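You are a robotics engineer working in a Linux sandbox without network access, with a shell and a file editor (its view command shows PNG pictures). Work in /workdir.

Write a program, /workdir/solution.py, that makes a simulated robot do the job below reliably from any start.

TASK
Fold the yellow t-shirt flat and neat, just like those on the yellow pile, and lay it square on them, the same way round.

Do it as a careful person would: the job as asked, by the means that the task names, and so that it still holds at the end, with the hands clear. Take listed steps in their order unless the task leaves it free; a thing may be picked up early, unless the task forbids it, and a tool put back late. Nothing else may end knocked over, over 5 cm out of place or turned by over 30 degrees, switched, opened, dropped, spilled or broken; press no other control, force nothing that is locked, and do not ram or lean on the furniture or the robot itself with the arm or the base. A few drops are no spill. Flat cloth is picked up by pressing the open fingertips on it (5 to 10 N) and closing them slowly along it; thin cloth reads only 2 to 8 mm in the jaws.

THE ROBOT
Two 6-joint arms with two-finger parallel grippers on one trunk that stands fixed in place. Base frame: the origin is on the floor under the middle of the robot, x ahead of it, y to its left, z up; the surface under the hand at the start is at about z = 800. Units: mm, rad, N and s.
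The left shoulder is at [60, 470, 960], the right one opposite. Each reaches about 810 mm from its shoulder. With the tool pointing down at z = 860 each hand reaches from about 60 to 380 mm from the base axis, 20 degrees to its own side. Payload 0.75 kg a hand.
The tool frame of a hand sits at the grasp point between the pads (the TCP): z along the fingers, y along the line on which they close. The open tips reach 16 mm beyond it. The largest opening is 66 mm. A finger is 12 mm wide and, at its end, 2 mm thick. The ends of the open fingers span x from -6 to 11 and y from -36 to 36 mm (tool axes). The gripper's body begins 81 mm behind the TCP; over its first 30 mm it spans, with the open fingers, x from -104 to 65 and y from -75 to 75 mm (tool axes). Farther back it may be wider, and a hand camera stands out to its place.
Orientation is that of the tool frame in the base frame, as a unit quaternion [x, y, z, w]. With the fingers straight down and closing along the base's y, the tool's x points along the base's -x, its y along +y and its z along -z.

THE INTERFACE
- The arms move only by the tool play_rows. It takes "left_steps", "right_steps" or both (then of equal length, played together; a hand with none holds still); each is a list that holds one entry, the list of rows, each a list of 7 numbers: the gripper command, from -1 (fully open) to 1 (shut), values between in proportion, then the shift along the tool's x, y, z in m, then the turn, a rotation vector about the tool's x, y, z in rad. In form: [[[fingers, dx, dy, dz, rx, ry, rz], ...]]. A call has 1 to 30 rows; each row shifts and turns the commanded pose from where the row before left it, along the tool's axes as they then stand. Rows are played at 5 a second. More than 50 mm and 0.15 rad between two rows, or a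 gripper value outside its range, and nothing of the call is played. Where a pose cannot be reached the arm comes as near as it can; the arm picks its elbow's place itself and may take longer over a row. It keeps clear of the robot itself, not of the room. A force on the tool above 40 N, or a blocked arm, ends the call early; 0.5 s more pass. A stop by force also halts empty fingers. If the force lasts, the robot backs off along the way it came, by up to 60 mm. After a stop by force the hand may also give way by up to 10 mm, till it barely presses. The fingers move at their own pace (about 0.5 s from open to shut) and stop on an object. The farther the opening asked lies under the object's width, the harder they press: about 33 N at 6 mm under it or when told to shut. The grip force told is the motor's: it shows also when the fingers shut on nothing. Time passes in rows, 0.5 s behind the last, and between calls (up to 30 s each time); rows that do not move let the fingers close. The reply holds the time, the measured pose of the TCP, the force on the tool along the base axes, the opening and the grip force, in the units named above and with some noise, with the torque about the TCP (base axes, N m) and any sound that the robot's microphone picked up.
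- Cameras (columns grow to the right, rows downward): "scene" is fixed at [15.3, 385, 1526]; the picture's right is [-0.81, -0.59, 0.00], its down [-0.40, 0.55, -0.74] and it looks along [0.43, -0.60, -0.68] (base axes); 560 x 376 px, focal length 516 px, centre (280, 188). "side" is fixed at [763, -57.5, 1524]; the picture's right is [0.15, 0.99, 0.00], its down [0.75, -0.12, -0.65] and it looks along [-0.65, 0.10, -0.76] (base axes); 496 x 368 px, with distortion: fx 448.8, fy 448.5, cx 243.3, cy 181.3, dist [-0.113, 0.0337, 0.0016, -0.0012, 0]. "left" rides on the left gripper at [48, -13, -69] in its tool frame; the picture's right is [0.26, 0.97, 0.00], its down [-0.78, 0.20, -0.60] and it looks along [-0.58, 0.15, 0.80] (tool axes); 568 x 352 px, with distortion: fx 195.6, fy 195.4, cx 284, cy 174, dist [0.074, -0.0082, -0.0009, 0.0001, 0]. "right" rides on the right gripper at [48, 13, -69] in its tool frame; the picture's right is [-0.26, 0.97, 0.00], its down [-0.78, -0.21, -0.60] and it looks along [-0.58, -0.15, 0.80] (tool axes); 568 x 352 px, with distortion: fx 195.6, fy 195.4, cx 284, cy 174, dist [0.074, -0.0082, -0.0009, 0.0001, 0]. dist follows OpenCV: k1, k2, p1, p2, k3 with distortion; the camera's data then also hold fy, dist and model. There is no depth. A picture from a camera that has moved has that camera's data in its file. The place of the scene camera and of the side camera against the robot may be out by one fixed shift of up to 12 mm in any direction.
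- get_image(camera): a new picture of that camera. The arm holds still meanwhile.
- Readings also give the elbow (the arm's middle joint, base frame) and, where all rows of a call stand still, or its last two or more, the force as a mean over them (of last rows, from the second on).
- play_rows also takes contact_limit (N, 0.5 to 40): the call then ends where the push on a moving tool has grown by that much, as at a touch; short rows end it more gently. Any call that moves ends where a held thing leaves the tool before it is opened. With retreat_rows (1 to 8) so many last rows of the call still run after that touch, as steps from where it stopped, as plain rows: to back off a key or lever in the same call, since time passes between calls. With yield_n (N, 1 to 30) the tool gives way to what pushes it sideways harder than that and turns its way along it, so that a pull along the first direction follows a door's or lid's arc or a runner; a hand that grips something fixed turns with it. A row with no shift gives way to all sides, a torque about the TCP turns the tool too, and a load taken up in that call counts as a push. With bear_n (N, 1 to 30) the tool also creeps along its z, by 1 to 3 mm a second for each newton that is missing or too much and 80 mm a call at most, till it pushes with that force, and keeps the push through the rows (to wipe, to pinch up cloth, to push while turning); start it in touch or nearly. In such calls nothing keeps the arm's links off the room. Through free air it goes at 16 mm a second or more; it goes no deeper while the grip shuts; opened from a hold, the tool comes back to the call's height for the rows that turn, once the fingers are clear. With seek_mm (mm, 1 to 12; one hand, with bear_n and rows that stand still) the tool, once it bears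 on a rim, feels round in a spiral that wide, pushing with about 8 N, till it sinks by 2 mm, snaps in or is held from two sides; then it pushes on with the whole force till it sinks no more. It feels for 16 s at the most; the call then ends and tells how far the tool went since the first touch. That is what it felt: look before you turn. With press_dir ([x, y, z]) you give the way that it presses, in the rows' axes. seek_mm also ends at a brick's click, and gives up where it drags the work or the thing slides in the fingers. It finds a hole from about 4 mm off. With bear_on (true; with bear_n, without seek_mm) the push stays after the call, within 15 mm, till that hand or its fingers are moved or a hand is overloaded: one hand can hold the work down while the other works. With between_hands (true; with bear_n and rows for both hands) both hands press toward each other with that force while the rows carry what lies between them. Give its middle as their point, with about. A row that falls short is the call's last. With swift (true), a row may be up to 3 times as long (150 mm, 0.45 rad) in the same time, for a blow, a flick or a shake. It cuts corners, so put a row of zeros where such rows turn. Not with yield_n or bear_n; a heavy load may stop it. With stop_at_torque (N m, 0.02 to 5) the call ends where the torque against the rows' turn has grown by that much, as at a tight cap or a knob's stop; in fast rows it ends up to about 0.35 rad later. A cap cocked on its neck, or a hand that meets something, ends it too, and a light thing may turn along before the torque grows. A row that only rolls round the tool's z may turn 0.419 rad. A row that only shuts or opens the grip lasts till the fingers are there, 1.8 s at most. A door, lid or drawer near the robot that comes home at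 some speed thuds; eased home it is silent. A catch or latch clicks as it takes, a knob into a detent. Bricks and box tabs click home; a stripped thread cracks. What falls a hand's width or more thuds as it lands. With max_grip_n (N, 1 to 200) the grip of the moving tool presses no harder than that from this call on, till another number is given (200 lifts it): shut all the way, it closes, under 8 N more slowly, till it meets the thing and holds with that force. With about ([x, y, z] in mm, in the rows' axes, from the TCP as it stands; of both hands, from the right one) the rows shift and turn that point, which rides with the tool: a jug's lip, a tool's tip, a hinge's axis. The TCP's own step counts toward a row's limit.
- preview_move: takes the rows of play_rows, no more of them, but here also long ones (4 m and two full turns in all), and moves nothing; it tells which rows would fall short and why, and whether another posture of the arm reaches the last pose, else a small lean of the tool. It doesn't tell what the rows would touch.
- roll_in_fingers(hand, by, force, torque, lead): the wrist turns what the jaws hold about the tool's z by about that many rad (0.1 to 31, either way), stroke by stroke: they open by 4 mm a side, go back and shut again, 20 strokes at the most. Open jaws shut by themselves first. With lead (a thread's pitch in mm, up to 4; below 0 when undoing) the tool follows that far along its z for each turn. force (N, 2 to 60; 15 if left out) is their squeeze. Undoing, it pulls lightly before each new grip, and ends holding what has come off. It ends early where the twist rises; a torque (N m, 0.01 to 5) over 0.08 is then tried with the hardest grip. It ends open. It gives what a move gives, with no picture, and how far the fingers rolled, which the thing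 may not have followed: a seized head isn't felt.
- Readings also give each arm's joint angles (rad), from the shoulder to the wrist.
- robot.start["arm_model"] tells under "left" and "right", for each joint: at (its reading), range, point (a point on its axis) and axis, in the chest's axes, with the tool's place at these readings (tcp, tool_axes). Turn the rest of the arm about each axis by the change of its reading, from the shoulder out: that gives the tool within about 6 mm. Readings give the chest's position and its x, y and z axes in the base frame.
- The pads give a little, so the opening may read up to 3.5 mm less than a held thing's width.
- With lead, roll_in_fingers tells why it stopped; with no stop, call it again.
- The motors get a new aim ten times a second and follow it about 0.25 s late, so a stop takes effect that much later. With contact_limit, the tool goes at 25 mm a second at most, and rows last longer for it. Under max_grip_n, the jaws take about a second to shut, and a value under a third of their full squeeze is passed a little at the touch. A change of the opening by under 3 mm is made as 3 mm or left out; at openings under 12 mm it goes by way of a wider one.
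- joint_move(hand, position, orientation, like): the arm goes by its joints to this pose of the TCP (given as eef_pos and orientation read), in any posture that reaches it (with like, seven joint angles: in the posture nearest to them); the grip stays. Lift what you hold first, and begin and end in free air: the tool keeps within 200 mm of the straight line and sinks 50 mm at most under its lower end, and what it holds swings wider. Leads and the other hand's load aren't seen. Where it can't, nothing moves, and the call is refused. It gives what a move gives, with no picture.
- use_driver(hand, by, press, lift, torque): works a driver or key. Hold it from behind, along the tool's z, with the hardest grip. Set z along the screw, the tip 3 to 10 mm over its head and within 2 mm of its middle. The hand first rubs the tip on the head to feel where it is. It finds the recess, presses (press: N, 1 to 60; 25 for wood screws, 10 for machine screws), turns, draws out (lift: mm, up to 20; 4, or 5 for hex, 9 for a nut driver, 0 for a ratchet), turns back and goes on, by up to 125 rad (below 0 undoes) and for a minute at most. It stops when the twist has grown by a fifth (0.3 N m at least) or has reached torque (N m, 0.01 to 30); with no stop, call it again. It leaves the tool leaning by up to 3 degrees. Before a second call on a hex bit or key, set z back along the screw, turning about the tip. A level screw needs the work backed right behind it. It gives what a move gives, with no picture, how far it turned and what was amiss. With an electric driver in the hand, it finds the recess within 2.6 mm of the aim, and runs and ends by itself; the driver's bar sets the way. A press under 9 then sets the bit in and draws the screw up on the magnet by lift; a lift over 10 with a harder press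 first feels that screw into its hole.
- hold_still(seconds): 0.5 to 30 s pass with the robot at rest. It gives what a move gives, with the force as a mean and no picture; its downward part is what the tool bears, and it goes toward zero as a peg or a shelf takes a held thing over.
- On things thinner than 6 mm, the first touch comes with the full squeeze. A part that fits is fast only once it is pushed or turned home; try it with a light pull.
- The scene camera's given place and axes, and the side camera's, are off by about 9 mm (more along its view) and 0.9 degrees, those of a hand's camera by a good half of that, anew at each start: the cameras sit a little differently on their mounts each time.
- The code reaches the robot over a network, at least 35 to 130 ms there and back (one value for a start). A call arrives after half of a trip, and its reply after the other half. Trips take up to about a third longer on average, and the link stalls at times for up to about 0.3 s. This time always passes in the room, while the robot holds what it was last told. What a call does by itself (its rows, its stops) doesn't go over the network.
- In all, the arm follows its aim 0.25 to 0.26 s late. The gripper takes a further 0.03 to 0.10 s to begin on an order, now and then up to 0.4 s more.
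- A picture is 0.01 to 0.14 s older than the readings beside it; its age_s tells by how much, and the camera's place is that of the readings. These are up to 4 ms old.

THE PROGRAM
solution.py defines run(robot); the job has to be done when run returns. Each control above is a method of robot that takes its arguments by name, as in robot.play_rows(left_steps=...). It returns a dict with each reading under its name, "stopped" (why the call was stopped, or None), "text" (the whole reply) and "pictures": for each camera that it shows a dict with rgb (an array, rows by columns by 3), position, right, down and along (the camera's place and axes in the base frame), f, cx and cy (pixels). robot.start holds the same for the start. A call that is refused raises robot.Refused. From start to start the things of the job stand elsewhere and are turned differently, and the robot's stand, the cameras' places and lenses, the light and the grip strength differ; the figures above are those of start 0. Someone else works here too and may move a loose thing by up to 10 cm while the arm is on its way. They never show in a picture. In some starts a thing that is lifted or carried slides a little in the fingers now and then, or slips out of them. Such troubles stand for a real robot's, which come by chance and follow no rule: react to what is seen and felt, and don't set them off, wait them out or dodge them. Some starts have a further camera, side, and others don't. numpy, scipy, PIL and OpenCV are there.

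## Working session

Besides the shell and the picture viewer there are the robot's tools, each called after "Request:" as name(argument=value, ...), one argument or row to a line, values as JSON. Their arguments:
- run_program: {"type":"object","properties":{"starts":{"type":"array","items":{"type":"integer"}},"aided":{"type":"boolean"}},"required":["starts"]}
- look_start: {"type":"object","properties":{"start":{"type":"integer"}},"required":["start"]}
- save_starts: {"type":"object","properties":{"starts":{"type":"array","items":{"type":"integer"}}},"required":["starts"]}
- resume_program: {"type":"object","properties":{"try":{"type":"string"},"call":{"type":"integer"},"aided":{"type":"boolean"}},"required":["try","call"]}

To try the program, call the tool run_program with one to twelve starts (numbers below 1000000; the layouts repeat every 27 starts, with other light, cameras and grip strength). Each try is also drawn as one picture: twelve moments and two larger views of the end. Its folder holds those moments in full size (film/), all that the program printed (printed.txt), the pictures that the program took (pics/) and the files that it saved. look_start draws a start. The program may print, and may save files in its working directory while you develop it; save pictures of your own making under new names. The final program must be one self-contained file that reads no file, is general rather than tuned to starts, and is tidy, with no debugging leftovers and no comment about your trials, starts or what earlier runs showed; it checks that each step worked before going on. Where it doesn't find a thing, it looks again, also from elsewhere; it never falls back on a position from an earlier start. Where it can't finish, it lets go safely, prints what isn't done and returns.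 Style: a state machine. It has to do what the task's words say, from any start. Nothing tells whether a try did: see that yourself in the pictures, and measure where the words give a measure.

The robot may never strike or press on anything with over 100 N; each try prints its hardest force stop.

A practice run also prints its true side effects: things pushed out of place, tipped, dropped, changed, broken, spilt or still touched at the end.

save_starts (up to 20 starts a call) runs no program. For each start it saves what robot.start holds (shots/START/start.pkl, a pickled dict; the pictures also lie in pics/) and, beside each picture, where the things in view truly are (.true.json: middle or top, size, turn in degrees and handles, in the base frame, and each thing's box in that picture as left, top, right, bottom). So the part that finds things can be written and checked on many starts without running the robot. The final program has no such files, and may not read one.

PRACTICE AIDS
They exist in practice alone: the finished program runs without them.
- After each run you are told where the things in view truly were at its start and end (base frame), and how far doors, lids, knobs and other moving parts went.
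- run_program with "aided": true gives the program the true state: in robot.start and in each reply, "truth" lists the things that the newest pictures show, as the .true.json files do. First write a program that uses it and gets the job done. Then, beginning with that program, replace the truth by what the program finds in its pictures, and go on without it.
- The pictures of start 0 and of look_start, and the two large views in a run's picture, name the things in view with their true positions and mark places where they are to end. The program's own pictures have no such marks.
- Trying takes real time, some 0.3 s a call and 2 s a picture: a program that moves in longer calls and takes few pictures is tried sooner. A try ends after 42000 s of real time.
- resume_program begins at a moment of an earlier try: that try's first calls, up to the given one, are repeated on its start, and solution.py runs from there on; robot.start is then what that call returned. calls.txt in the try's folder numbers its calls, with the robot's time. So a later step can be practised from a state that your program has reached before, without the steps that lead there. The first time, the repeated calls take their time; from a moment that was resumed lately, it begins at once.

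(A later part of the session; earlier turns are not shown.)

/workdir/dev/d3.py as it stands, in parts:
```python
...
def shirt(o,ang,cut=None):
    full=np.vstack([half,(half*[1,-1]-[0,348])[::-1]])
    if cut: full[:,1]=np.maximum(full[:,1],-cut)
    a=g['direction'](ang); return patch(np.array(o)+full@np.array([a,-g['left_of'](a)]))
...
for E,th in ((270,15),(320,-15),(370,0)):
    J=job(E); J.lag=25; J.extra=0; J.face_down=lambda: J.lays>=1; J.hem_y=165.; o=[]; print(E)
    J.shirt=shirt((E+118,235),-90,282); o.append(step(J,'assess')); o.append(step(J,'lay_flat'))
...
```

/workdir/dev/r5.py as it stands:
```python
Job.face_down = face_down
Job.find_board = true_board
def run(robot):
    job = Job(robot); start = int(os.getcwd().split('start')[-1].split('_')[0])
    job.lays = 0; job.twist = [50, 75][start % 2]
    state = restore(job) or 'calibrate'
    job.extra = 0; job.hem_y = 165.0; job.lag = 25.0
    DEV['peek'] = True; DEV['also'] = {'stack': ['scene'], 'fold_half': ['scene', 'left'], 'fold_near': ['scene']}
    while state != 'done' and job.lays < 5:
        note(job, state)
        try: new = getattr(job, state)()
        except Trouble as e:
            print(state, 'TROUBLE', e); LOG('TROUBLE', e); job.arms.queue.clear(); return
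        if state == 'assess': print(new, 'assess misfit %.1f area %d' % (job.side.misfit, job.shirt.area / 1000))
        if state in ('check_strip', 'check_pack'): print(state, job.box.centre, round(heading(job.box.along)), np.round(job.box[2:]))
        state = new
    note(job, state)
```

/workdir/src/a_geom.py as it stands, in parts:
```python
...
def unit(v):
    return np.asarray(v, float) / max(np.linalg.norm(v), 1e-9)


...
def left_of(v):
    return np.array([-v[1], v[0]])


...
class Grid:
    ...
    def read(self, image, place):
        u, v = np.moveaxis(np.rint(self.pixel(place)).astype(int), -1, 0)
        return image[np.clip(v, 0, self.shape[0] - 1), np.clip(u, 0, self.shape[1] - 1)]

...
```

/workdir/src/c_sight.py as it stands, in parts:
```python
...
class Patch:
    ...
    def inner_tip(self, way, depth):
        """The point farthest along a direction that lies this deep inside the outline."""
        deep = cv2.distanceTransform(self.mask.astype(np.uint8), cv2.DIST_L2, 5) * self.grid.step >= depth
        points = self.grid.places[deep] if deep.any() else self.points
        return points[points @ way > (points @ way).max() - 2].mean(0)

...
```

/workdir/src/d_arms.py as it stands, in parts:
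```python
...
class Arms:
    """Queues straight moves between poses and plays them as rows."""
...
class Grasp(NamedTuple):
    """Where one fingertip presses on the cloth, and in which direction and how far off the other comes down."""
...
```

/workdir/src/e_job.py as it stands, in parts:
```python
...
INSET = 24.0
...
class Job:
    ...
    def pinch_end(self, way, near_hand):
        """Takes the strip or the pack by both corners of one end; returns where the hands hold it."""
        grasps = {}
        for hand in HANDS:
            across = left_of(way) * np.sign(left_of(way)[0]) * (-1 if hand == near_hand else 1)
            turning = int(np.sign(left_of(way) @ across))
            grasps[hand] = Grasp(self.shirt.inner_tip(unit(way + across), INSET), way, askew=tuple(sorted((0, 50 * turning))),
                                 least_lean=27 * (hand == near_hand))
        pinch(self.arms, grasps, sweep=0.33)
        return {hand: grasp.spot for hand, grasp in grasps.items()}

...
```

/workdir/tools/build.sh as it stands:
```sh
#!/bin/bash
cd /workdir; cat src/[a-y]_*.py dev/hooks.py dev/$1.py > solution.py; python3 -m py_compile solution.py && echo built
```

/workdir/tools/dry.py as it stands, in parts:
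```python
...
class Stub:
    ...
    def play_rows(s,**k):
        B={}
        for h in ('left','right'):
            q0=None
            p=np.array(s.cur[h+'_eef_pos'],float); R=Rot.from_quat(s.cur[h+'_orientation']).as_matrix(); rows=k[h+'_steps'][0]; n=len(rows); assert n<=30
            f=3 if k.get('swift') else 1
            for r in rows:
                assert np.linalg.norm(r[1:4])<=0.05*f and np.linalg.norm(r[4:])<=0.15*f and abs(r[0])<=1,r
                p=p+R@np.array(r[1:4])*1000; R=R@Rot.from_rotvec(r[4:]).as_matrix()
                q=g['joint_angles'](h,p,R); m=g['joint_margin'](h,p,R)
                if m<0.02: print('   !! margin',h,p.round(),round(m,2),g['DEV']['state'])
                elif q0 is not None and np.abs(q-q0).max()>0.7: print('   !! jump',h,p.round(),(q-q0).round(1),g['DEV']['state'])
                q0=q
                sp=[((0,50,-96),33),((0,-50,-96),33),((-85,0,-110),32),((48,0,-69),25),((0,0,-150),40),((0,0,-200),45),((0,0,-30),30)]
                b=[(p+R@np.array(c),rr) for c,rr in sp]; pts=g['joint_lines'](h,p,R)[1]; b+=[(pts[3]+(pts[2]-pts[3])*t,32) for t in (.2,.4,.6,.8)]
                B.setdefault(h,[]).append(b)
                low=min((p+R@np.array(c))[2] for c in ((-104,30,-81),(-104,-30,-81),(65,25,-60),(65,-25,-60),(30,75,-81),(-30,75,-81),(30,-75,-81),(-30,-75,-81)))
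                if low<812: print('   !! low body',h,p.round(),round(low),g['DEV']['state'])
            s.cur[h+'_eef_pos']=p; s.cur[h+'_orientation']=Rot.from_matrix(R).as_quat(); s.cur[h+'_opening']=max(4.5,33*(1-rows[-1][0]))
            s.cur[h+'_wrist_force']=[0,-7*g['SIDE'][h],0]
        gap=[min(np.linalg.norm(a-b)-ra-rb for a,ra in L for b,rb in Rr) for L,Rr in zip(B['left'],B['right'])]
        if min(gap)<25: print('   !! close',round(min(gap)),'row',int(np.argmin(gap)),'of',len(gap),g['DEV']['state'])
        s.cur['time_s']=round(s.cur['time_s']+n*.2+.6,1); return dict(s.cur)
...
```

```bash
cd /workdir; export OMP_NUM_THREADS=1; python3 - <<'E'
p='src/e_job.py'; s=open(p).read()
s=s.replace('''            turning = int(np.sign(left_of(way) @ across))
            grasps[hand] = Grasp(self.shirt.inner_tip(unit(way + across), INSET), way, askew=tuple(sorted((0, 50 * turning))),
                                 least_lean=27 * (hand == near_hand))''','''            askew = 40 * int(np.sign(left_of(way) @ across)) * (hand == 'right')
            grasps[hand] = Grasp(self.shirt.inner_tip(unit(way + across), INSET), way, askew=(askew, askew),
                                 least_lean=36 * (hand == near_hand == 'left'))''')
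open(p,'w').write(s)
E
sed -i 's/job.hem_y = 165.0/job.hem_y = 150.0/' dev/r5.py; sed -i 's/J.hem_y=165./J.hem_y=150./' dev/d3.py; sed -i 's/if low<812/if low<804/' tools/dry.py; tools/build.sh r5 && python3 tools/dry.py dev/d3.py;  sed -n '/== fold_half/,$p' /tmp/dry/log.txt | grep -v "rows=" | cut -c1-48 | awk '/== fold_half/{n++} n==1' | grep -v " 1165\| 1115\| 1150,\| 1100," | head -26; grep -n "==" runs/010_start9/log.txt | head -12; head -70 runs/010_start9/calls.txt | tail -12 | cut -c1-150
```

```text
built
270
   board [ 500. -560.]
   board [ 420. -179.]
   !! close 25 row 12 of 27 stack
   board [ 420. -179.]
   board [ 500. -560.]
['assess 1', 'lay_flat 15', 'assess 2', 'fold_near 11', 'check_strip 4', 'fold_half 12', 'check_pack 4', 'fetch_pile 23', 'stack 16', 'inspect 9', 'put_back 14'] 110.6
320
   board [ 500. -560.]
   board [ 455. -185.]
   !! close 22 row 12 of 27 stack
   board [ 455. -185.]
   board [ 500. -560.]
['assess 1', 'lay_flat 15', 'assess 2', 'fold_near 11', 'check_strip 4', 'fold_half 12', 'check_pack 4', 'fetch_pile 24', 'stack 16', 'inspect 9', 'put_back 14'] 112.0
370
   TROUBLE lay_flat the right hand cannot reach [ 818. -148.  945.]
   !! margin right [ 585. -198. 1204.] -1.0 assess
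   board [ 500. -560.]
   board [ 455. -207.]
   !! close 23 row 9 of 27 stack
   board [ 455. -207.]
   board [ 500. -560.]
['assess 1', 'lay_flat 8', 'assess 2', 'fold_near 11', 'check_strip 4', 'fold_half 12', 'check_pack 4', 'fetch_pile 22', 'stack 16', 'inspect 9', 'put_back 13'] 102.0
== fold_half
      l [517, 152, 845, 0, 0, 0] err=[ 0.6  0.8 
      r [331, 146, 848, 40, 21, 17] err=[-1.2  0
      l [515, 138, 792, 0, 0, 0] err=[ 0.4  0.9 
      r [340, 131, 795, 40, 21, 17] err=[-1.4  0
      l [519, 240, 1070, 0, 2, -1] err=[1.5 0.3 
      r [345, 240, 1070, 0, 37, 58] err=[-1.5  1
      l [519, 21, 838, 0, 10, -10] err=[-0.5 -1.
      r [345, 21, 838, -40, 21, 17] err=[ 2.   2
      l [519, -9, 926, 0, 17, -17] err=[-0.6 -1.
      r [345, -9, 926, -40, 21, 17] err=[ 2.1  2
== check_pack
== fetch_pile
      r [422, -329, 806, -90, 0, 0] err=[2.9 0.4
      r [422, -342, 930, -90, 0, 0] err=[ 3.   0
== stack
      l [348, -14, 849, 0, 36, 0] err=[-1.6 -0.3
      r [532, -8, 847, 40, 16, 13] err=[-0.7  1.
      l [347, 5, 796, 0, 36, 0] err=[-1.9  0.1 -
      r [519, 2, 794, 40, 16, 13] err=[-0.9  0.8
      l [280, -94, 1090, -90, 0, -36] err=[ 2.1 
      r [280, -264, 1090, -90, 0, 0] err=[-1.8 -
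      l [503, -94, 882, -90, 6, -44] err=[ 1.7  
      r [503, -264, 882, -130, 0, 0] err=[3.6 0.
      l [533, -94, 970, -90, 14, -53] err=[ 1.1 
      r [533, -264, 970, -130, 0, 0] err=[ 1.1 -
1:== calibrate call 0 t 0.0
21:== hang_out call 18 t 12.3
36:== take_tail call 28 t 34.1
50:== spread call 36 t 44.8
67:== assess call 42 t 55.9
75:== lay_flat call 48 t 60.1
92:== assess call 57 t 76.7
100:== lay_flat call 63 t 81.2
117:== assess call 72 t 96.7
125:== fold_near call 78 t 101.3
142:== check_strip call 87 t 112.1
150:== fold_half call 93 t 116.7
59 79.0 s get_image
60 79.1 s get_image
61 81.2 s play_rows
62 81.3 s get_image
63 81.4 s get_image
64 83.1 s play_rows
65 85.7 s play_rows
66 88.6 s play_rows
67 88.7 s get_image
68 88.8 s get_image
69 94.9 s play_rows
70 95.0 s get_image
```

Request:
resume_program(
  try="runs/010_start9",
  call=63,
  aided=true,
)

```text
start 9: the program ran to its end; ended at 164 s after 61 calls; force stops 0; side effects: shirt board was pushed out of place; fern tee is still touched; picture: runs/013_start9/film.png
truly, at the start (base frame, mm): yellow t-shirt middle [521.0, -68.0, 832.0], its own corners (two of the hem, then the upper outer ends) [[493.0, -14.0, 801.0], [546.0, -58.0, 801.0], [525.0, -174.0, 804.0], [489.0, -100.0, 801.0]], the middle of its top edge [490.0, -87.0, 859.0], 18% lying open
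truly, at the end (base frame, mm): yellow t-shirt middle [421.0, 91.0, 812.0], its own corners (two of the hem, then the upper outer ends) [[372.0, 24.0, 809.0], [506.0, 2.0, 816.0], [394.0, 48.0, 808.0], [472.0, 43.0, 814.0]], the middle of its top edge [399.0, -51.0, 802.0], 31% lying open; folded yellow t-shirt middle [424.0, -208.0, 840.0], turned -90.0 degrees; folded yellow t-shirt middle [422.0, -217.0, 819.0], turned -92.0 degrees; shirt board middle [423.0, -214.0, 804.0], turned -91.0 degrees; watercolour middle [870.0, 30.0, 800.0], turned 92.0 degrees
truly, parts that move: staple gun lever turns from 0 (shut) to 22 (open) degrees: -0 at the start, -0 to -0 on the way, -0 at the end; hair dryer switch turns from -12 (shut) to 12 (open) degrees: -12 at the start, -12 to -12 on the way, -12 at the end
restored /workdir/runs/010_start9/s063_lay_flat.pk 1.3
fold_near assess misfit 2.5 area 154
check_strip [430.7 -73. ] -89 [482. 221.]
check_pack [424.  74.] -90 [272. 232.]
stack TROUBLE the left hand holds no cloth
```

```bash
ls /workdir/runs | tail -3
```

```text
012_start2
012_start5
013_start9
```

```bash
cd /workdir; export OMP_NUM_THREADS=1
grep -v " 1165\| 1115\| 1150,\| 1100," runs/013_start9/log.txt | cut -c1-170; python3 tools/seq.py 013 all assess,check_strip,check_pack 1.1 "(240,720,-360,300)"
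```

```text
restored /workdir/runs/010_start9/s063_lay_flat.pk 1.2600000000000748
== lay_flat call 63 t 81.4
   truth [[578, 245, 806], [419, 241, 812], [287, -93, 808], [526, -136, 812]] neck [532.0, -205.0, 802.0] open 0.69
  #64 rows=4 t=83.0 dt=1.6 wall=635
      l [415, 220, 845, -100, 0, 0] err=[-3.4 -1.4  8.5] F=[ 0.1 -1.5  0.6] open=49.9
      r [283, -87, 845, 90, 0, 0] err=[-0.3 -2.   2.6] F=[ 0.4 -0.3  1.1] open=49.7  
  #65 rows=10 t=85.6 dt=2.6 wall=661
      l [422, 220, 792, -100, 0, 0] err=[ 0.1 -4.2 11.3] F=[-5.8  4.3 14.4] open=3.4
      r [291, -89, 792, 90, 0, 0] err=[ 2.1  4.4 10.4] F=[-4.1 -4.8 14.2] open=2.6  
  #66 rows=11 t=88.6 dt=3.0 wall=699
      l [380, 138, 1320, -90, 41, -22] err=[3.4 4.5 2.9] F=[-2.6  3.  -6.8] open=2.9
      r [463, -209, 1320, 99, 45, 16] err=[-7.7  5.7  2.3] F=[-2.9 -1.5 -2.7] open=2.6  
  #68 rows=27 t=94.8 dt=6.2 wall=772
      l [632, 215, 826, -90, 30, 0] err=[-1.3 -1.6 -1.9] F=[ 5.2 -2.9 -1.3] open=2.9
      r [548, -132, 830, 99, 30, 0] err=[-0.1  1.7 -0.1] F=[ 4.2  3.3 -1. ] open=2.6  
  #70 rows=5 t=96.5 dt=1.7 wall=788
      l [602, 215, 914, -90, 30, 0] err=[ 0.2  0.2 -2.1] F=[-1.6 -0.6 -2.4] open=29.9
      r [518, -132, 918, 99, 30, 0] err=[-0.5  3.4 -1.7] F=[-0.2 -0.6 -1.9] open=29.6  
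== assess call 70 t 96.5
   truth [[349, 231, 805], [613, 232, 815], [534, -133, 816], [270, -152, 802]] neck [539.0, -237.0, 802.0] open 0.84
  #71 rows=8 t=98.8 dt=2.3 wall=792
  #74 rows=7 t=101.2 dt=2.4 wall=798
== fold_near call 76 t 101.2
   truth [[349, 231, 805], [613, 232, 815], [534, -133, 816], [270, -152, 802]] neck [539.0, -237.0, 802.0] open 0.84
  #77 rows=4 t=103.1 dt=1.9 wall=804
      l [350, 207, 845, -90, 0, 0] err=[-2.7  0.2  6. ] F=[ 0.9 -0.8  1.1] open=50.4
      r [269, -142, 845, 106, 0, 0] err=[5.3 0.1 3.8] F=[-0.3  0.9  0.4] open=50.4  
  #78 rows=10 t=105.7 dt=2.6 wall=831
      l [357, 210, 792, -90, 0, 0] err=[-0.6 -6.1 11.1] F=[-5.1  4.6 18.2] open=3.9
      r [277, -142, 792, 106, 0, 0] err=[ 3.7  4.9 10.3] F=[-3.5 -5.  16.6] open=3.1  
  #79 rows=6 t=107.5 dt=1.8 wall=857
      l [258, 130, 825, -91, 0, 0] err=[-0.9 -0.4  2.1] F=[-1.6  2.4  1. ] open=2.3
      r [169, -210, 845, 105, 0, 0] err=[ 1.4  1.9 -0.4] F=[ 1.5  2.7 -0.5] open=3.1  
  #82 rows=12 t=110.9 dt=3.4 wall=897
      l [383, 130, 827, -89, -30, 0] err=[-1.1 -2.4  0.7] F=[-4.8  2.9  0. ] open=2.3
      r [475, -210, 827, 75, -30, 0] err=[3.9 5.2 2.1] F=[-6.2 -3.2  0.1] open=2.9  
  #85 rows=5 t=112.7 dt=1.8 wall=920
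      l [413, 130, 915, -89, -30, 0] err=[-5.5 -1.1  1.7] F=[-0.3  1.1  0.5] open=30.4
      r [505, -210, 915, 75, -21, 5] err=[0.6 1.  1.2] F=[6.5 2.8 0.6] open=29.9  
== check_strip call 85 t 112.7
   truth [[390, 156, 817], [490, 162, 815], [410, -203, 809], [487, -207, 815]] neck [420.0, -302.0, 802.0] open 0.56
  #86 rows=7 t=114.8 dt=2.1 wall=923
  #89 rows=7 t=117.2 dt=2.4 wall=929
== fold_half call 91 t 117.2
   truth [[390, 156, 817], [490, 162, 815], [410, -203, 809], [487, -207, 815]] neck [420.0, -302.0, 802.0] open 0.56
  #92 rows=7 t=120.2 dt=3.0 wall=936
      l [503, 170, 845, 1, 0, 0] err=[-0.9 -4.2  2.9] F=[ 0.6 -1.6  2.2] open=49.9
      r [330, 158, 848, 41, 22, 20] err=[1.4 4.1 4.9] F=[-0.3  1.6  0.8] open=49.4  
  #93 rows=10 t=122.9 dt=2.7 wall=970
      l [500, 156, 792, 1, 0, 0] err=[ 3.5 -0.4 13.1] F=[-6.   5.5 12.6] open=3.1
      r [340, 143, 795, 41, 22, 20] err=[ 1.  10.5 13.2] F=[ 1.1  8.4 10.5] open=3.9  
  #94 rows=10 t=125.5 dt=2.6 wall=1011
      l [505, 240, 1070, 0, 0, 0] err=[-2.1 -1.9 -0.7] F=[-6.4  4.1 -3.1] open=3.1
      r [345, 240, 1070, 0, 37, 57] err=[ 3.7 -0.8  0.7] F=[-1.2 -6.4 -0.7] open=3.9  
  #98 rows=13 t=129.1 dt=3.6 wall=1067
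      l [505, 27, 838, 1, 7, -7] err=[ 1.1 -0.9  3.1] F=[ 0.6 -1.   0.9] open=3.1
      r [345, 27, 838, -39, 22, 20] err=[1.2 1.3 1.2] F=[ 1.5  4.9 -1. ] open=3.6  
  #102 rows=5 t=131.1 dt=2.0 wall=1097
      l [505, -3, 926, 1, 14, -14] err=[ 2.   0.  -1.1] F=[ 3.6 -3.6  0.4] open=30.2
      r [345, -3, 926, -39, 22, 20] err=[0.6 1.4 1.6] F=[ 0.2  0.6 -1.4] open=29.6  
== check_pack call 102 t 131.1
   truth [[372, 25, 809], [505, 2, 817], [394, 48, 808], [472, 44, 814]] neck [400.0, -51.0, 802.0] open 0.31
  #103 rows=5 t=132.7 dt=1.6 wall=1100
  #106 rows=7 t=135.1 dt=2.4 wall=1106
== fetch_pile call 108 t 135.1
   truth [[372, 25, 809], [505, 2, 817], [394, 48, 808], [472, 44, 814]] neck [400.0, -51.0, 802.0] open 0.31
  #109 rows=13 t=138.8 dt=3.7 wall=1114
  #111 rows=7 t=140.9 dt=2.1 wall=1119
  #113 rows=12 t=144.0 dt=3.1 wall=1125
   board [481.0, -589.0, 804.0] -80.0 top [481.0, -582.0, 840.0] -79.0
  #115 rows=28 t=150.4 dt=6.4 wall=1144
      r [423, -380, 808, -90, 0, 0] err=[3.3 3.6 0.3] F=[ 3.4  0.7 -0.5] open=65.5  
  #116 rows=2 t=151.4 dt=1.0 wall=1146
      r [423, -380, 930, -90, 0, 0] err=[-0.5  3.7 -0.2] F=[ 0.2 -0.6 -2.3] open=65.5  
  #117 rows=7 t=153.4 dt=2.0 wall=1150
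  #119 rows=7 t=155.6 dt=2.2 wall=1155
  #121 rows=12 t=158.7 dt=3.1 wall=1161
   board [424.0, -217.0, 804.0] -91.0 top [425.0, -210.0, 840.0] -89.0
== stack call 122 t 158.7
   truth [[372, 25, 809], [505, 2, 817], [394, 48, 808], [472, 44, 814]] neck [400.0, -51.0, 802.0] open 0.31
  #123 rows=9 t=161.3 dt=2.6 wall=1167
      l [334, -53, 849, 0, 36, 0] err=[-1.5  2.2 -3.4] F=[-1.9  5.1 -0.3] open=51.7
      r [515, -34, 846, 40, 9, 8] err=[ 3.8  5.5 20.7] F=[2.7 2.  1.2] open=51.7  
  #124 rows=10 t=164.0 dt=2.7 wall=1211
      l [332, -34, 796, 0, 36, 0] err=[ -0.3 -13.1  14. ] F=[ 2.  -8.  14.3] open=0.0
      r [502, -24, 793, 40, 9, 8] err=[ 6.1  7.1 26.9] F=[-0.5 -0.7  0.9] open=0.0  
TROUBLE the left hand holds no cloth
```

View /workdir/view/a.png

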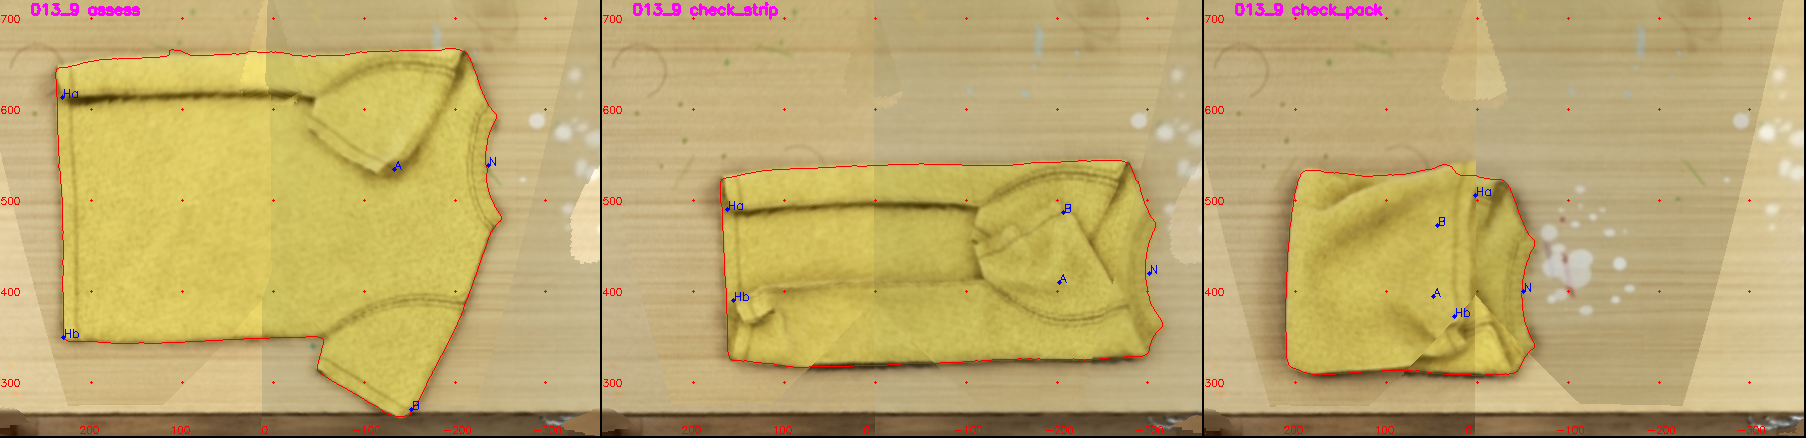

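```bash
cd /workdir && wc -l src/*.py dev/*.py tools/* && cat src/e_job.py
```

```text
   126 src/a_geom.py
   139 src/b_view.py
   191 src/c_sight.py
   261 src/d_arms.py
   330 src/e_job.py
    19 dev/cam.py
    23 dev/d3.py
    16 dev/e1.py
    13 dev/e2.py
    27 dev/e3.py
    44 dev/e4.py
    75 dev/hooks.py
    18 dev/kin.py
   107 dev/lib0.py
    10 dev/r1.py
    27 dev/r2.py
    30 dev/r3.py
    19 dev/r4.py
    17 dev/r5.py
     2 tools/build.sh
    21 tools/calsag.py
    22 tools/caltest.py
    35 tools/chain.py
    20 tools/chainopt.py
    18 tools/common.py
    40 tools/dry.py
    34 tools/dv.py
    55 tools/fitmodel.py
    19 tools/joints.py
    28 tools/joints2.py
    12 tools/mont.py
    18 tools/orth.py
    48 tools/reg.py
    19 tools/seq.py
    17 tools/sheet.py
     9 tools/sheet2.py
    22 tools/st.py
    15 tools/truepose.py
    10 tools/truths.py
  1956 total


# ---------------------------------------------------------------- the job

FOLDED_WIDTH, FOLDED_LENGTH = 215.0, 244.0
PILE_TOP = TABLE + 50
CORNER_HOLD, CUFF_HOLD = np.array([20.0, -26.0]), CUFF_TOP - (7.0, 29.0)

# Laying a shirt that hangs by one side. Drawing it: how far the hands are short of lying flat, and how high.
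DRAW = ((330, 520), (545, 495), (535, 370), (380, 270), (200, 190), (70, 145))
INSET = 24.0
# Folding that side in: where the hands are from the fold, and how high; first the hem's hand, then the cuff's.
TUCK = (((-2, 78), (38, 138)), ((3, 46), (5, 122)), ((-13, 37), (-60, 90)), ((-29, 26), (-113, 30)))


class Job:
    def __init__(self, robot):
        self.arms = Arms(robot)
        self.edge = 300.0
        self.shirt = None

    # ------------------------------------------------------------ looking

    def survey(self, thorough=False):
        """Looks at the work area, from a second place too where the shirt's outline is hidden."""
        stands = [mirrored(self.edge - 10, 135, 1165, 0, 3), mirrored(self.edge + 110, 200, 1115, -90, 5)]
        views = []
        for stand in stands:
            views += self.arms.views(stand)
            patches = self.shirt_patches(views)
            if patches and patches[0].hidden < 0.01 and not thorough:
                break
        if not patches:
            raise Trouble('the shirt is not in view')
        self.shirt = patches[0]
        return self.shirt

    def circle(self, hand, place, z, count=3):
        """Views of a place from up to three sides."""
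        side = SIDE[hand]
        stands = ((-110.0, 0.0, 0.0), (10.0, 75.0, -90.0), (10.0, -35.0, 80.0))[:count]
        return [self.arms.views({hand: placed(hand, min(place[0] + dx, 560.0), place[1] + side * dy, z, side * yaw)})[0]
                for dx, dy, yaw in stands]

    def shirt_patches(self, views):
        grid = Grid(self.edge - 30, self.edge + 540, -520, 460, 2.0)
        return [patch for patch in Sight(views, grid).patches() if patch.centre[1] > -400]

    def find_edge(self, views):
        """The x of the bench's near edge: coming from the middle, the first place where the wood ends."""
        grid = Grid(150, 640, -260, 260, 2.0)
        wood = []
        for view in views:
            light, seen = view.flatten(view.rgb.sum(-1), grid)
            yellow, _, weight = Sight.classify(view, grid, TABLE)
            usable = seen & (yellow < 0.3)
            middle = usable & (weight > 0) & (grid.places[..., 0] > 420)
            if middle.sum() > 500:
                wood.append(np.where(usable, light / np.median(light[middle]), np.nan))
        level = np.ma.median(np.ma.masked_invalid(np.hstack(wood)), axis=1).filled(0)
        drop = np.maximum(level[:-4] - level[4:], 0) / (level[:-4] + 0.1) * (level[:-4] > 0.7)
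        row = int(np.argmax(drop > 0.6 * drop.max()))
        row += int(np.argmax(drop[row:row + 6])) + 2
        return float(grid.places[row, 0, 0])

    # ------------------------------------------------------------ states

    def calibrate(self):
        stands = [(310, 135, 1165, 0, 10), (420, 200, 1090, -90, 0), (420, 200, 1190, -165, 30),
                  (460, 160, 1000, -30, 0), (400, 240, 1060, 50, 0), (380, 560, 1090, 0, 0)]
        views = [view for stand in stands for view in self.arms.views(mirrored(*stand))]
        self.agreed = self.arms.calibration.solve(views)
        self.edge = self.find_edge(views[:8])
        self.shirt = self.shirt_patches(views)[0]
        return 'hang_out'

    def hang_out(self):
        """Lifts the shirt by the flap that sticks out most and trails its lowest tip out on the bench."""
        arms, hand = self.arms, 'right'
        arms.to({'left': placed('left', self.edge + 60, 330, 1100)}, FAST)
        self.shirt = self.shirt_patches(self.circle(hand, self.shirt.centre, 1070.0))[0]
        end, way, _ = self.shirt.flaps()[0]
        pinch(arms, {hand: Grasp(end - way * 40, way, span=60.0)}, hover=60.0)
        yaw = arms.goal[hand].yaw + wrap(-90 - heading(way)) + self.twist
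        x = self.edge + 150
        arms.shift([hand], rise=150.0, speed=FAST)
        arms.to({hand: placed(hand, x, -60, 1180, yaw, 30, SHUT)}, FAST)
        arms.to({hand: placed(hand, x, 30, 1375, yaw, 80, SHUT)}, FAST).wait(2).play()
        check_hold(arms, [hand])
        for y, z, lean in ((-60, 1320, 65), (-200, 1200, 40), (-330, 1075, 15)):
            arms.to({hand: placed(hand, x, y, z, yaw, lean, SHUT)}, STEADY + 80)
        return 'take_tail'

    def take_tail(self):
        """Pinches the trailing tip with the left hand."""
        arms = self.arms
        tail = self.shirt_patches(self.circle('left', (self.edge + 150, 40), 1060.0, 2))[0]
        tip = tail.tip(LEFT)
        way = unit(tip - tail.around(tip, 70).mean(0))
        pinch(arms, {'left': Grasp(tip - way * 32, way)})
        check_hold(arms, HANDS)
        return 'spread'

    def spread(self):
        """Draws the shirt taut between the hands and lays it away from the robot."""
        arms = self.arms

        def hold(ahead, height, half):
            return mirrored(self.edge + ahead, half, TABLE + height, 0, 10, SHUT)

        arms.shift(['left'], rise=60.0)
        arms.to(hold(130, 310, 205), FAST)
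        for half in np.arange(246.0, 290.0, 14.0):
            arms.to(hold(90, 390, half), FAST).wait(2).play()
            check_hold(arms, HANDS)
            pull = (arms.force('right')[1] - arms.force('left')[1]) / 2
            if pull > 6.5:
                half -= pull - 4.0
                break
        for ahead, height in ((-25, 365), (100, 255), (255, 160), (365, 32)):
            arms.to(hold(ahead, height, half), STEADY + 60)
        let_go(arms, {hand: LEFT * SIDE[hand] for hand in HANDS}).play()
        return 'assess'

    def assess(self):
        shirt = self.survey()
        sides = [side for side in find_sides(shirt, SIDE_LINE, ARMPIT[0]) if side.misfit < 8]
        if sides:
            self.side = min(sides, key=lambda side: side.place(CUFF_TOP)[0])
            return 'fold_near' if self.lays and self.face_down() else 'lay_flat'
        side = find_sides(shirt, HEM_LINE, 180.0)[0]
        if side.misfit < 9:
            self.side = side if side.out[1] < 0 else side.opposite()
            return 'lay_flat'
        raise Trouble('no side lies free')

    def pinch_side(self):
        """Takes a side by its hem corner and its cuff; returns these spots, and the side's turn from lying across."""
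        shirt, side = self.shirt, self.side
        corner = shirt.tip(unit(side.out - side.along), side.origin, 70)
        cuff = shirt.tip(unit(side.out + 0.22 * side.along), side.place(CUFF_TOP - (30, 0)), 100)
        way = unit(cuff - shirt.around(cuff, 50).mean(0))
        spots = {'left': corner + side.place(CORNER_HOLD) - side.origin, 'right': cuff - way * 30}
        skew = wrap(heading(side.along) + 90)
        toward_hem = int(np.sign(left_of(side.out) @ -side.along))
        pinch(self.arms, {'left': Grasp(spots['left'], side.out, skew - 90, askew=tuple(sorted((-20 * toward_hem, 90 * toward_hem)))),
                          'right': Grasp(spots['right'], way, skew + (90 if skew < 45 else -90))})
        return spots, skew

    def lay_flat(self):
        """Hangs the shirt by one side, draws it over the bench's edge and folds that side in."""
        arms = self.arms
        _, skew = self.pinch_side()
        yaws = {hand: arms.goal[hand].yaw - skew for hand in HANDS}
        seam = np.array([self.edge + 25 + CUFF_TOP[1] + BODY_WIDTH, 235.0])
        flat = {'left': seam + CORNER_HOLD[::-1] * (1, -1), 'right': seam + CUFF_HOLD[::-1] * (1, -1) - LEFT * self.extra}
        ahead = left_of(unit(flat['right'] - flat['left']))
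        fold = seam[0] - (BODY_WIDTH - FOLDED_WIDTH) / 2

        def hold(places, heights, lean):
            return {hand: Pose(*place, TABLE + height, yaws[hand], lean, 0.0, SHUT) for hand, place, height in zip(HANDS, places, heights)}

        def drawn(short, height):
            return hold([flat['left'] - ahead * (short + self.lag * (height < 200)), flat['right'] - ahead * short], (height, height), 20)

        arms.shift(HANDS, rise=70.0)
        arms.to(drawn(290, 290), FAST)
        arms.to(drawn(*DRAW[0]), FAST).wait(2).play()
        check_hold(arms, HANDS)
        for row in DRAW[1:]:
            arms.to(drawn(*row), STEADY + 60)
        for row in TUCK:
            arms.to(hold([(fold + x, flat[hand][1]) for hand, (x, _) in zip(HANDS, row)], [h for _, h in row], 30), STEADY, 2)
        arms.wait().play()
        check_hold(arms, HANDS)
        release_flap(arms, -AHEAD).play()
        self.lays += 1
        return 'assess'

    def far_edge(self):
        """A point on the far fold, and the fold's direction toward the collar."""
        local = self.side.local(self.shirt.outline)
        along = np.arange(40.0, 420.0, 10.0)
        depth = np.array([local[np.abs(local[:, 0] - u) < 5, 1].min(initial=0.0) for u in along])
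        slope, level = np.polyfit(along, depth, 1)
        return self.side.place((0.0, level)), unit(self.side.along + slope * self.side.out)

    def fold_near(self):
        """Draws the shirt nearer and square to the bench, and folds the near side in."""
        arms = self.arms
        corner, along = self.far_edge()
        spots, _ = self.pinch_side()
        skew = wrap(heading(along) + 90)
        far = max(self.edge + 235, 540.0)
        below = {hand: (corner - spot) @ left_of(along) for hand, spot in spots.items()}
        hem = (spots['left'] - corner) @ along - 20
        drawn = {hand: Pose(far - below[hand], self.hem_y - (spots[hand] - corner) @ along + hem, TABLE + 25 + 20 * (hand == 'right'),
                            arms.goal[hand].yaw - skew, grip=SHUT) for hand in HANDS}
        arms.shift(HANDS, rise=32.0)
        arms.to(drawn, STEADY - 60).wait().play()
        check_hold(arms, HANDS)
        flap = {hand: below[hand] - FOLDED_WIDTH - 4 for hand in HANDS}
        line = {hand: arms.actual(hand).x + flap[hand] for hand in HANDS}
        for share, height, lean in ((-0.5, 0.6, 0), (0.1, 0.75, -10), (0.65, 0.48, -25), (1.0, 0.0, -30)):
            arms.to({hand: drawn[hand]._replace(x=line[hand] + share * flap[hand], z=TABLE + 27 + height * flap[hand], lean_x=lean,
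                                                yaw=folded_over(drawn[hand], AHEAD) if share > 0 else drawn[hand].yaw)
                     for hand in HANDS}, STEADY, 2)
        arms.wait().play()
        check_hold(arms, HANDS)
        release_flap(arms, AHEAD).play()
        return 'check_strip'

    def check_strip(self):
        self.box = self.survey(thorough=True).box(-LEFT)
        return 'fold_half'

    def pinch_end(self, way, near_hand):
        """Takes the strip or the pack by both corners of one end; returns where the hands hold it."""
        grasps = {}
        for hand in HANDS:
            across = left_of(way) * np.sign(left_of(way)[0]) * (-1 if hand == near_hand else 1)
            askew = 40 * int(np.sign(left_of(way) @ across)) * (hand == 'right')
            grasps[hand] = Grasp(self.shirt.inner_tip(unit(way + across), INSET), way, askew=(askew, askew),
                                 least_lean=36 * (hand == near_hand == 'left'))
        pinch(self.arms, grasps, sweep=0.33)
        return {hand: grasp.spot for hand, grasp in grasps.items()}

    def fold_half(self):
        """Lifts the hem by its corners, which draws the strip to the left, and lays it on the shoulders."""
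        arms, strip = self.arms, self.box
        spots = self.pinch_end(-strip.along, 'right')
        middle = (spots['left'] + spots['right']) / 2
        span = np.linalg.norm(spots['left'] - spots['right']) + 3
        xs = {'left': middle[0] + span / 2, 'right': middle[0] - span / 2}
        skew = wrap(heading(spots['left'] - spots['right']))
        held = {hand: arms.goal[hand]._replace(yaw=arms.goal[hand].yaw - skew) for hand in HANDS}
        top = SHOULDER['right'][1] + np.sqrt(765.0 ** 2 - (xs['right'] - SHOULDER['right'][0]) ** 2)
        fold = top - 22 + (strip.length - 475)

        def hold(y, height, share):
            return {hand: pose.at((xs[hand], y), TABLE + height, yaw=pose.yaw + share * (folded_over(pose, LEFT) - pose.yaw))
                    for hand, pose in held.items()}

        arms.shift(HANDS, rise=40.0)
        arms.to(hold((middle[1] + top) / 2, 150, 0.3)).to(hold(top, 270, 0.5)).wait().play()
        check_hold(arms, HANDS)
        for back, height, share in ((0, 218, 0.5), (75, 170, 0.6), (150, 100, 0.8), (198, 38, 1.0)):
            arms.to(hold(fold - back, height, share), STEADY - 40)
        arms.wait().play()
        check_hold(arms, HANDS)
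        release_flap(arms, -LEFT).play()
        return 'check_pack'

    def check_pack(self):
        self.box = self.survey(thorough=True).box(-LEFT)
        return 'fetch_pile'

    def slide_board(self, centre, angle):
        """Pushes the board by its edges, with the open fingertips, until it lies at a place."""
        arms, hand = self.arms, 'right'
        for _ in range(5):
            board = self.board
            miss, twist = centre - board.centre, wrap(angle - heading(board.along))
            if np.linalg.norm(miss) < 18 and abs(twist) < 12:
                return
            normal, depth = max(((way * sign, size / 2) for way, size in ((board.along, board.length), (left_of(board.along), board.width))
                                 for sign in (1, -1)), key=lambda edge: edge[0] @ miss)
            twist = np.clip(twist, -np.linalg.norm(miss) / 16, np.linalg.norm(miss) / 16)
            slant = np.clip(wrap(heading(miss) - heading(normal) - twist / 2), -20, 20)
            way = direction(heading(normal) + twist / 2 + slant)
            travel = miss @ way
            aside = -depth * np.tan(np.radians(slant)) - 12000 * np.radians(twist) / travel

            def behind(share, gap, height):
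                facing = direction(heading(normal) + share * twist)
                place = board.centre + way * share * travel - facing * (depth + 8 + gap) + left_of(facing) * aside
                return {hand: Pose(*place, TABLE + height, wrap(heading(normal), 180) + share * twist)}

            arms.to(behind(0, 16, 130), FAST).to(behind(0, 16, 30)).to(behind(0, 16, 3), SLOW).to(behind(0, -4, 3), SLOW / 2)
            arms.to(behind(1, -6, 3), SLOW).to(behind(1, 20, 8), SLOW).to(behind(1, 20, 130), FAST).play()
            self.find_board(board.centre + way * travel)
        raise Trouble('the board with the pile does not go to its place')

    def fetch_pile(self):
        """Slides the board with the pile to where both hands reach it."""
        self.arms.to({'left': placed('left', self.edge + 20, 440, 1100)}, FAST)
        self.find_board(np.array([500.0, -560.0]))
        self.home = self.board
        self.slide_board(np.array([min(self.edge + 150, 455.0), self.shirt.outline[:, 1].min() - 20 - self.board.width / 2]), 0.0)
        return 'stack'

    def stack(self):
        """Lifts the folded shirt by its open end and lays it on the pile, face up."""
        arms, pack, pile = self.arms, self.box, self.pile
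        spots = self.pinch_end(pack.along, 'left')
        line = spots['right'] - spots['left']
        middle, span = (spots['left'] + spots['right']) / 2, np.linalg.norm(line) + 3
        hang = (middle - pack.point(-pack.length / 2)) @ pack.along
        held = dict(arms.goal)
        twist = wrap(heading(-left_of(pile.along)) - heading(line))
        aside = (middle - pack.centre) @ left_of(pack.along)

        def hold(place, z, turned, share):
            spin = turn(UP * twist * turned)[:2, :2]
            return {hand: pose.at(place - SIDE[hand] * spin @ unit(line) * span / 2, z,
                                  yaw=pose.yaw + share * (folded_over(pose, pack.along) - pose.yaw) + twist * turned)
                    .leaning(spin @ pose.lean * (1.0 if hand == 'left' else 1 - turned)) for hand, pose in held.items()}

        def over(ahead, height, share):
            return hold(pile.point(ahead - pack.length / 2, -aside), PILE_TOP + height, 1.0, share)

        arms.shift(HANDS, rise=40.0)
        arms.to(hold(middle - pack.along * 35, TABLE + 190, 0.0, 0.3)).to(hold(middle - pack.along * 35, PILE_TOP + hang + 50, 0.0, 0.5))
        arms.to(over(-20, hang + 35, 0.5), STEADY - 60).wait(2).play()
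        check_hold(arms, HANDS)
        for ahead, height, share in ((0.05, 0.92, 0.5), (0.28, 0.77, 0.6), (0.6, 0.5, 0.75), (0.86, 0.27, 0.9)):
            arms.to(over(ahead * hang, height * hang, share), SLOW + 30)
        arms.to(over(hang - 2, 32, 1.0), SLOW).wait().play()
        check_hold(arms, HANDS)
        release_flap(arms, pile.along).play()
        return 'inspect'

    def inspect(self):
        self.arms.to({'left': placed('left', self.edge + 20, 440, 1100)}, FAST)
        self.find_board(self.board.centre)
        return 'put_back'

    def put_back(self):
        self.slide_board(self.home.centre, heading(self.home.along))
        return 'done'
```

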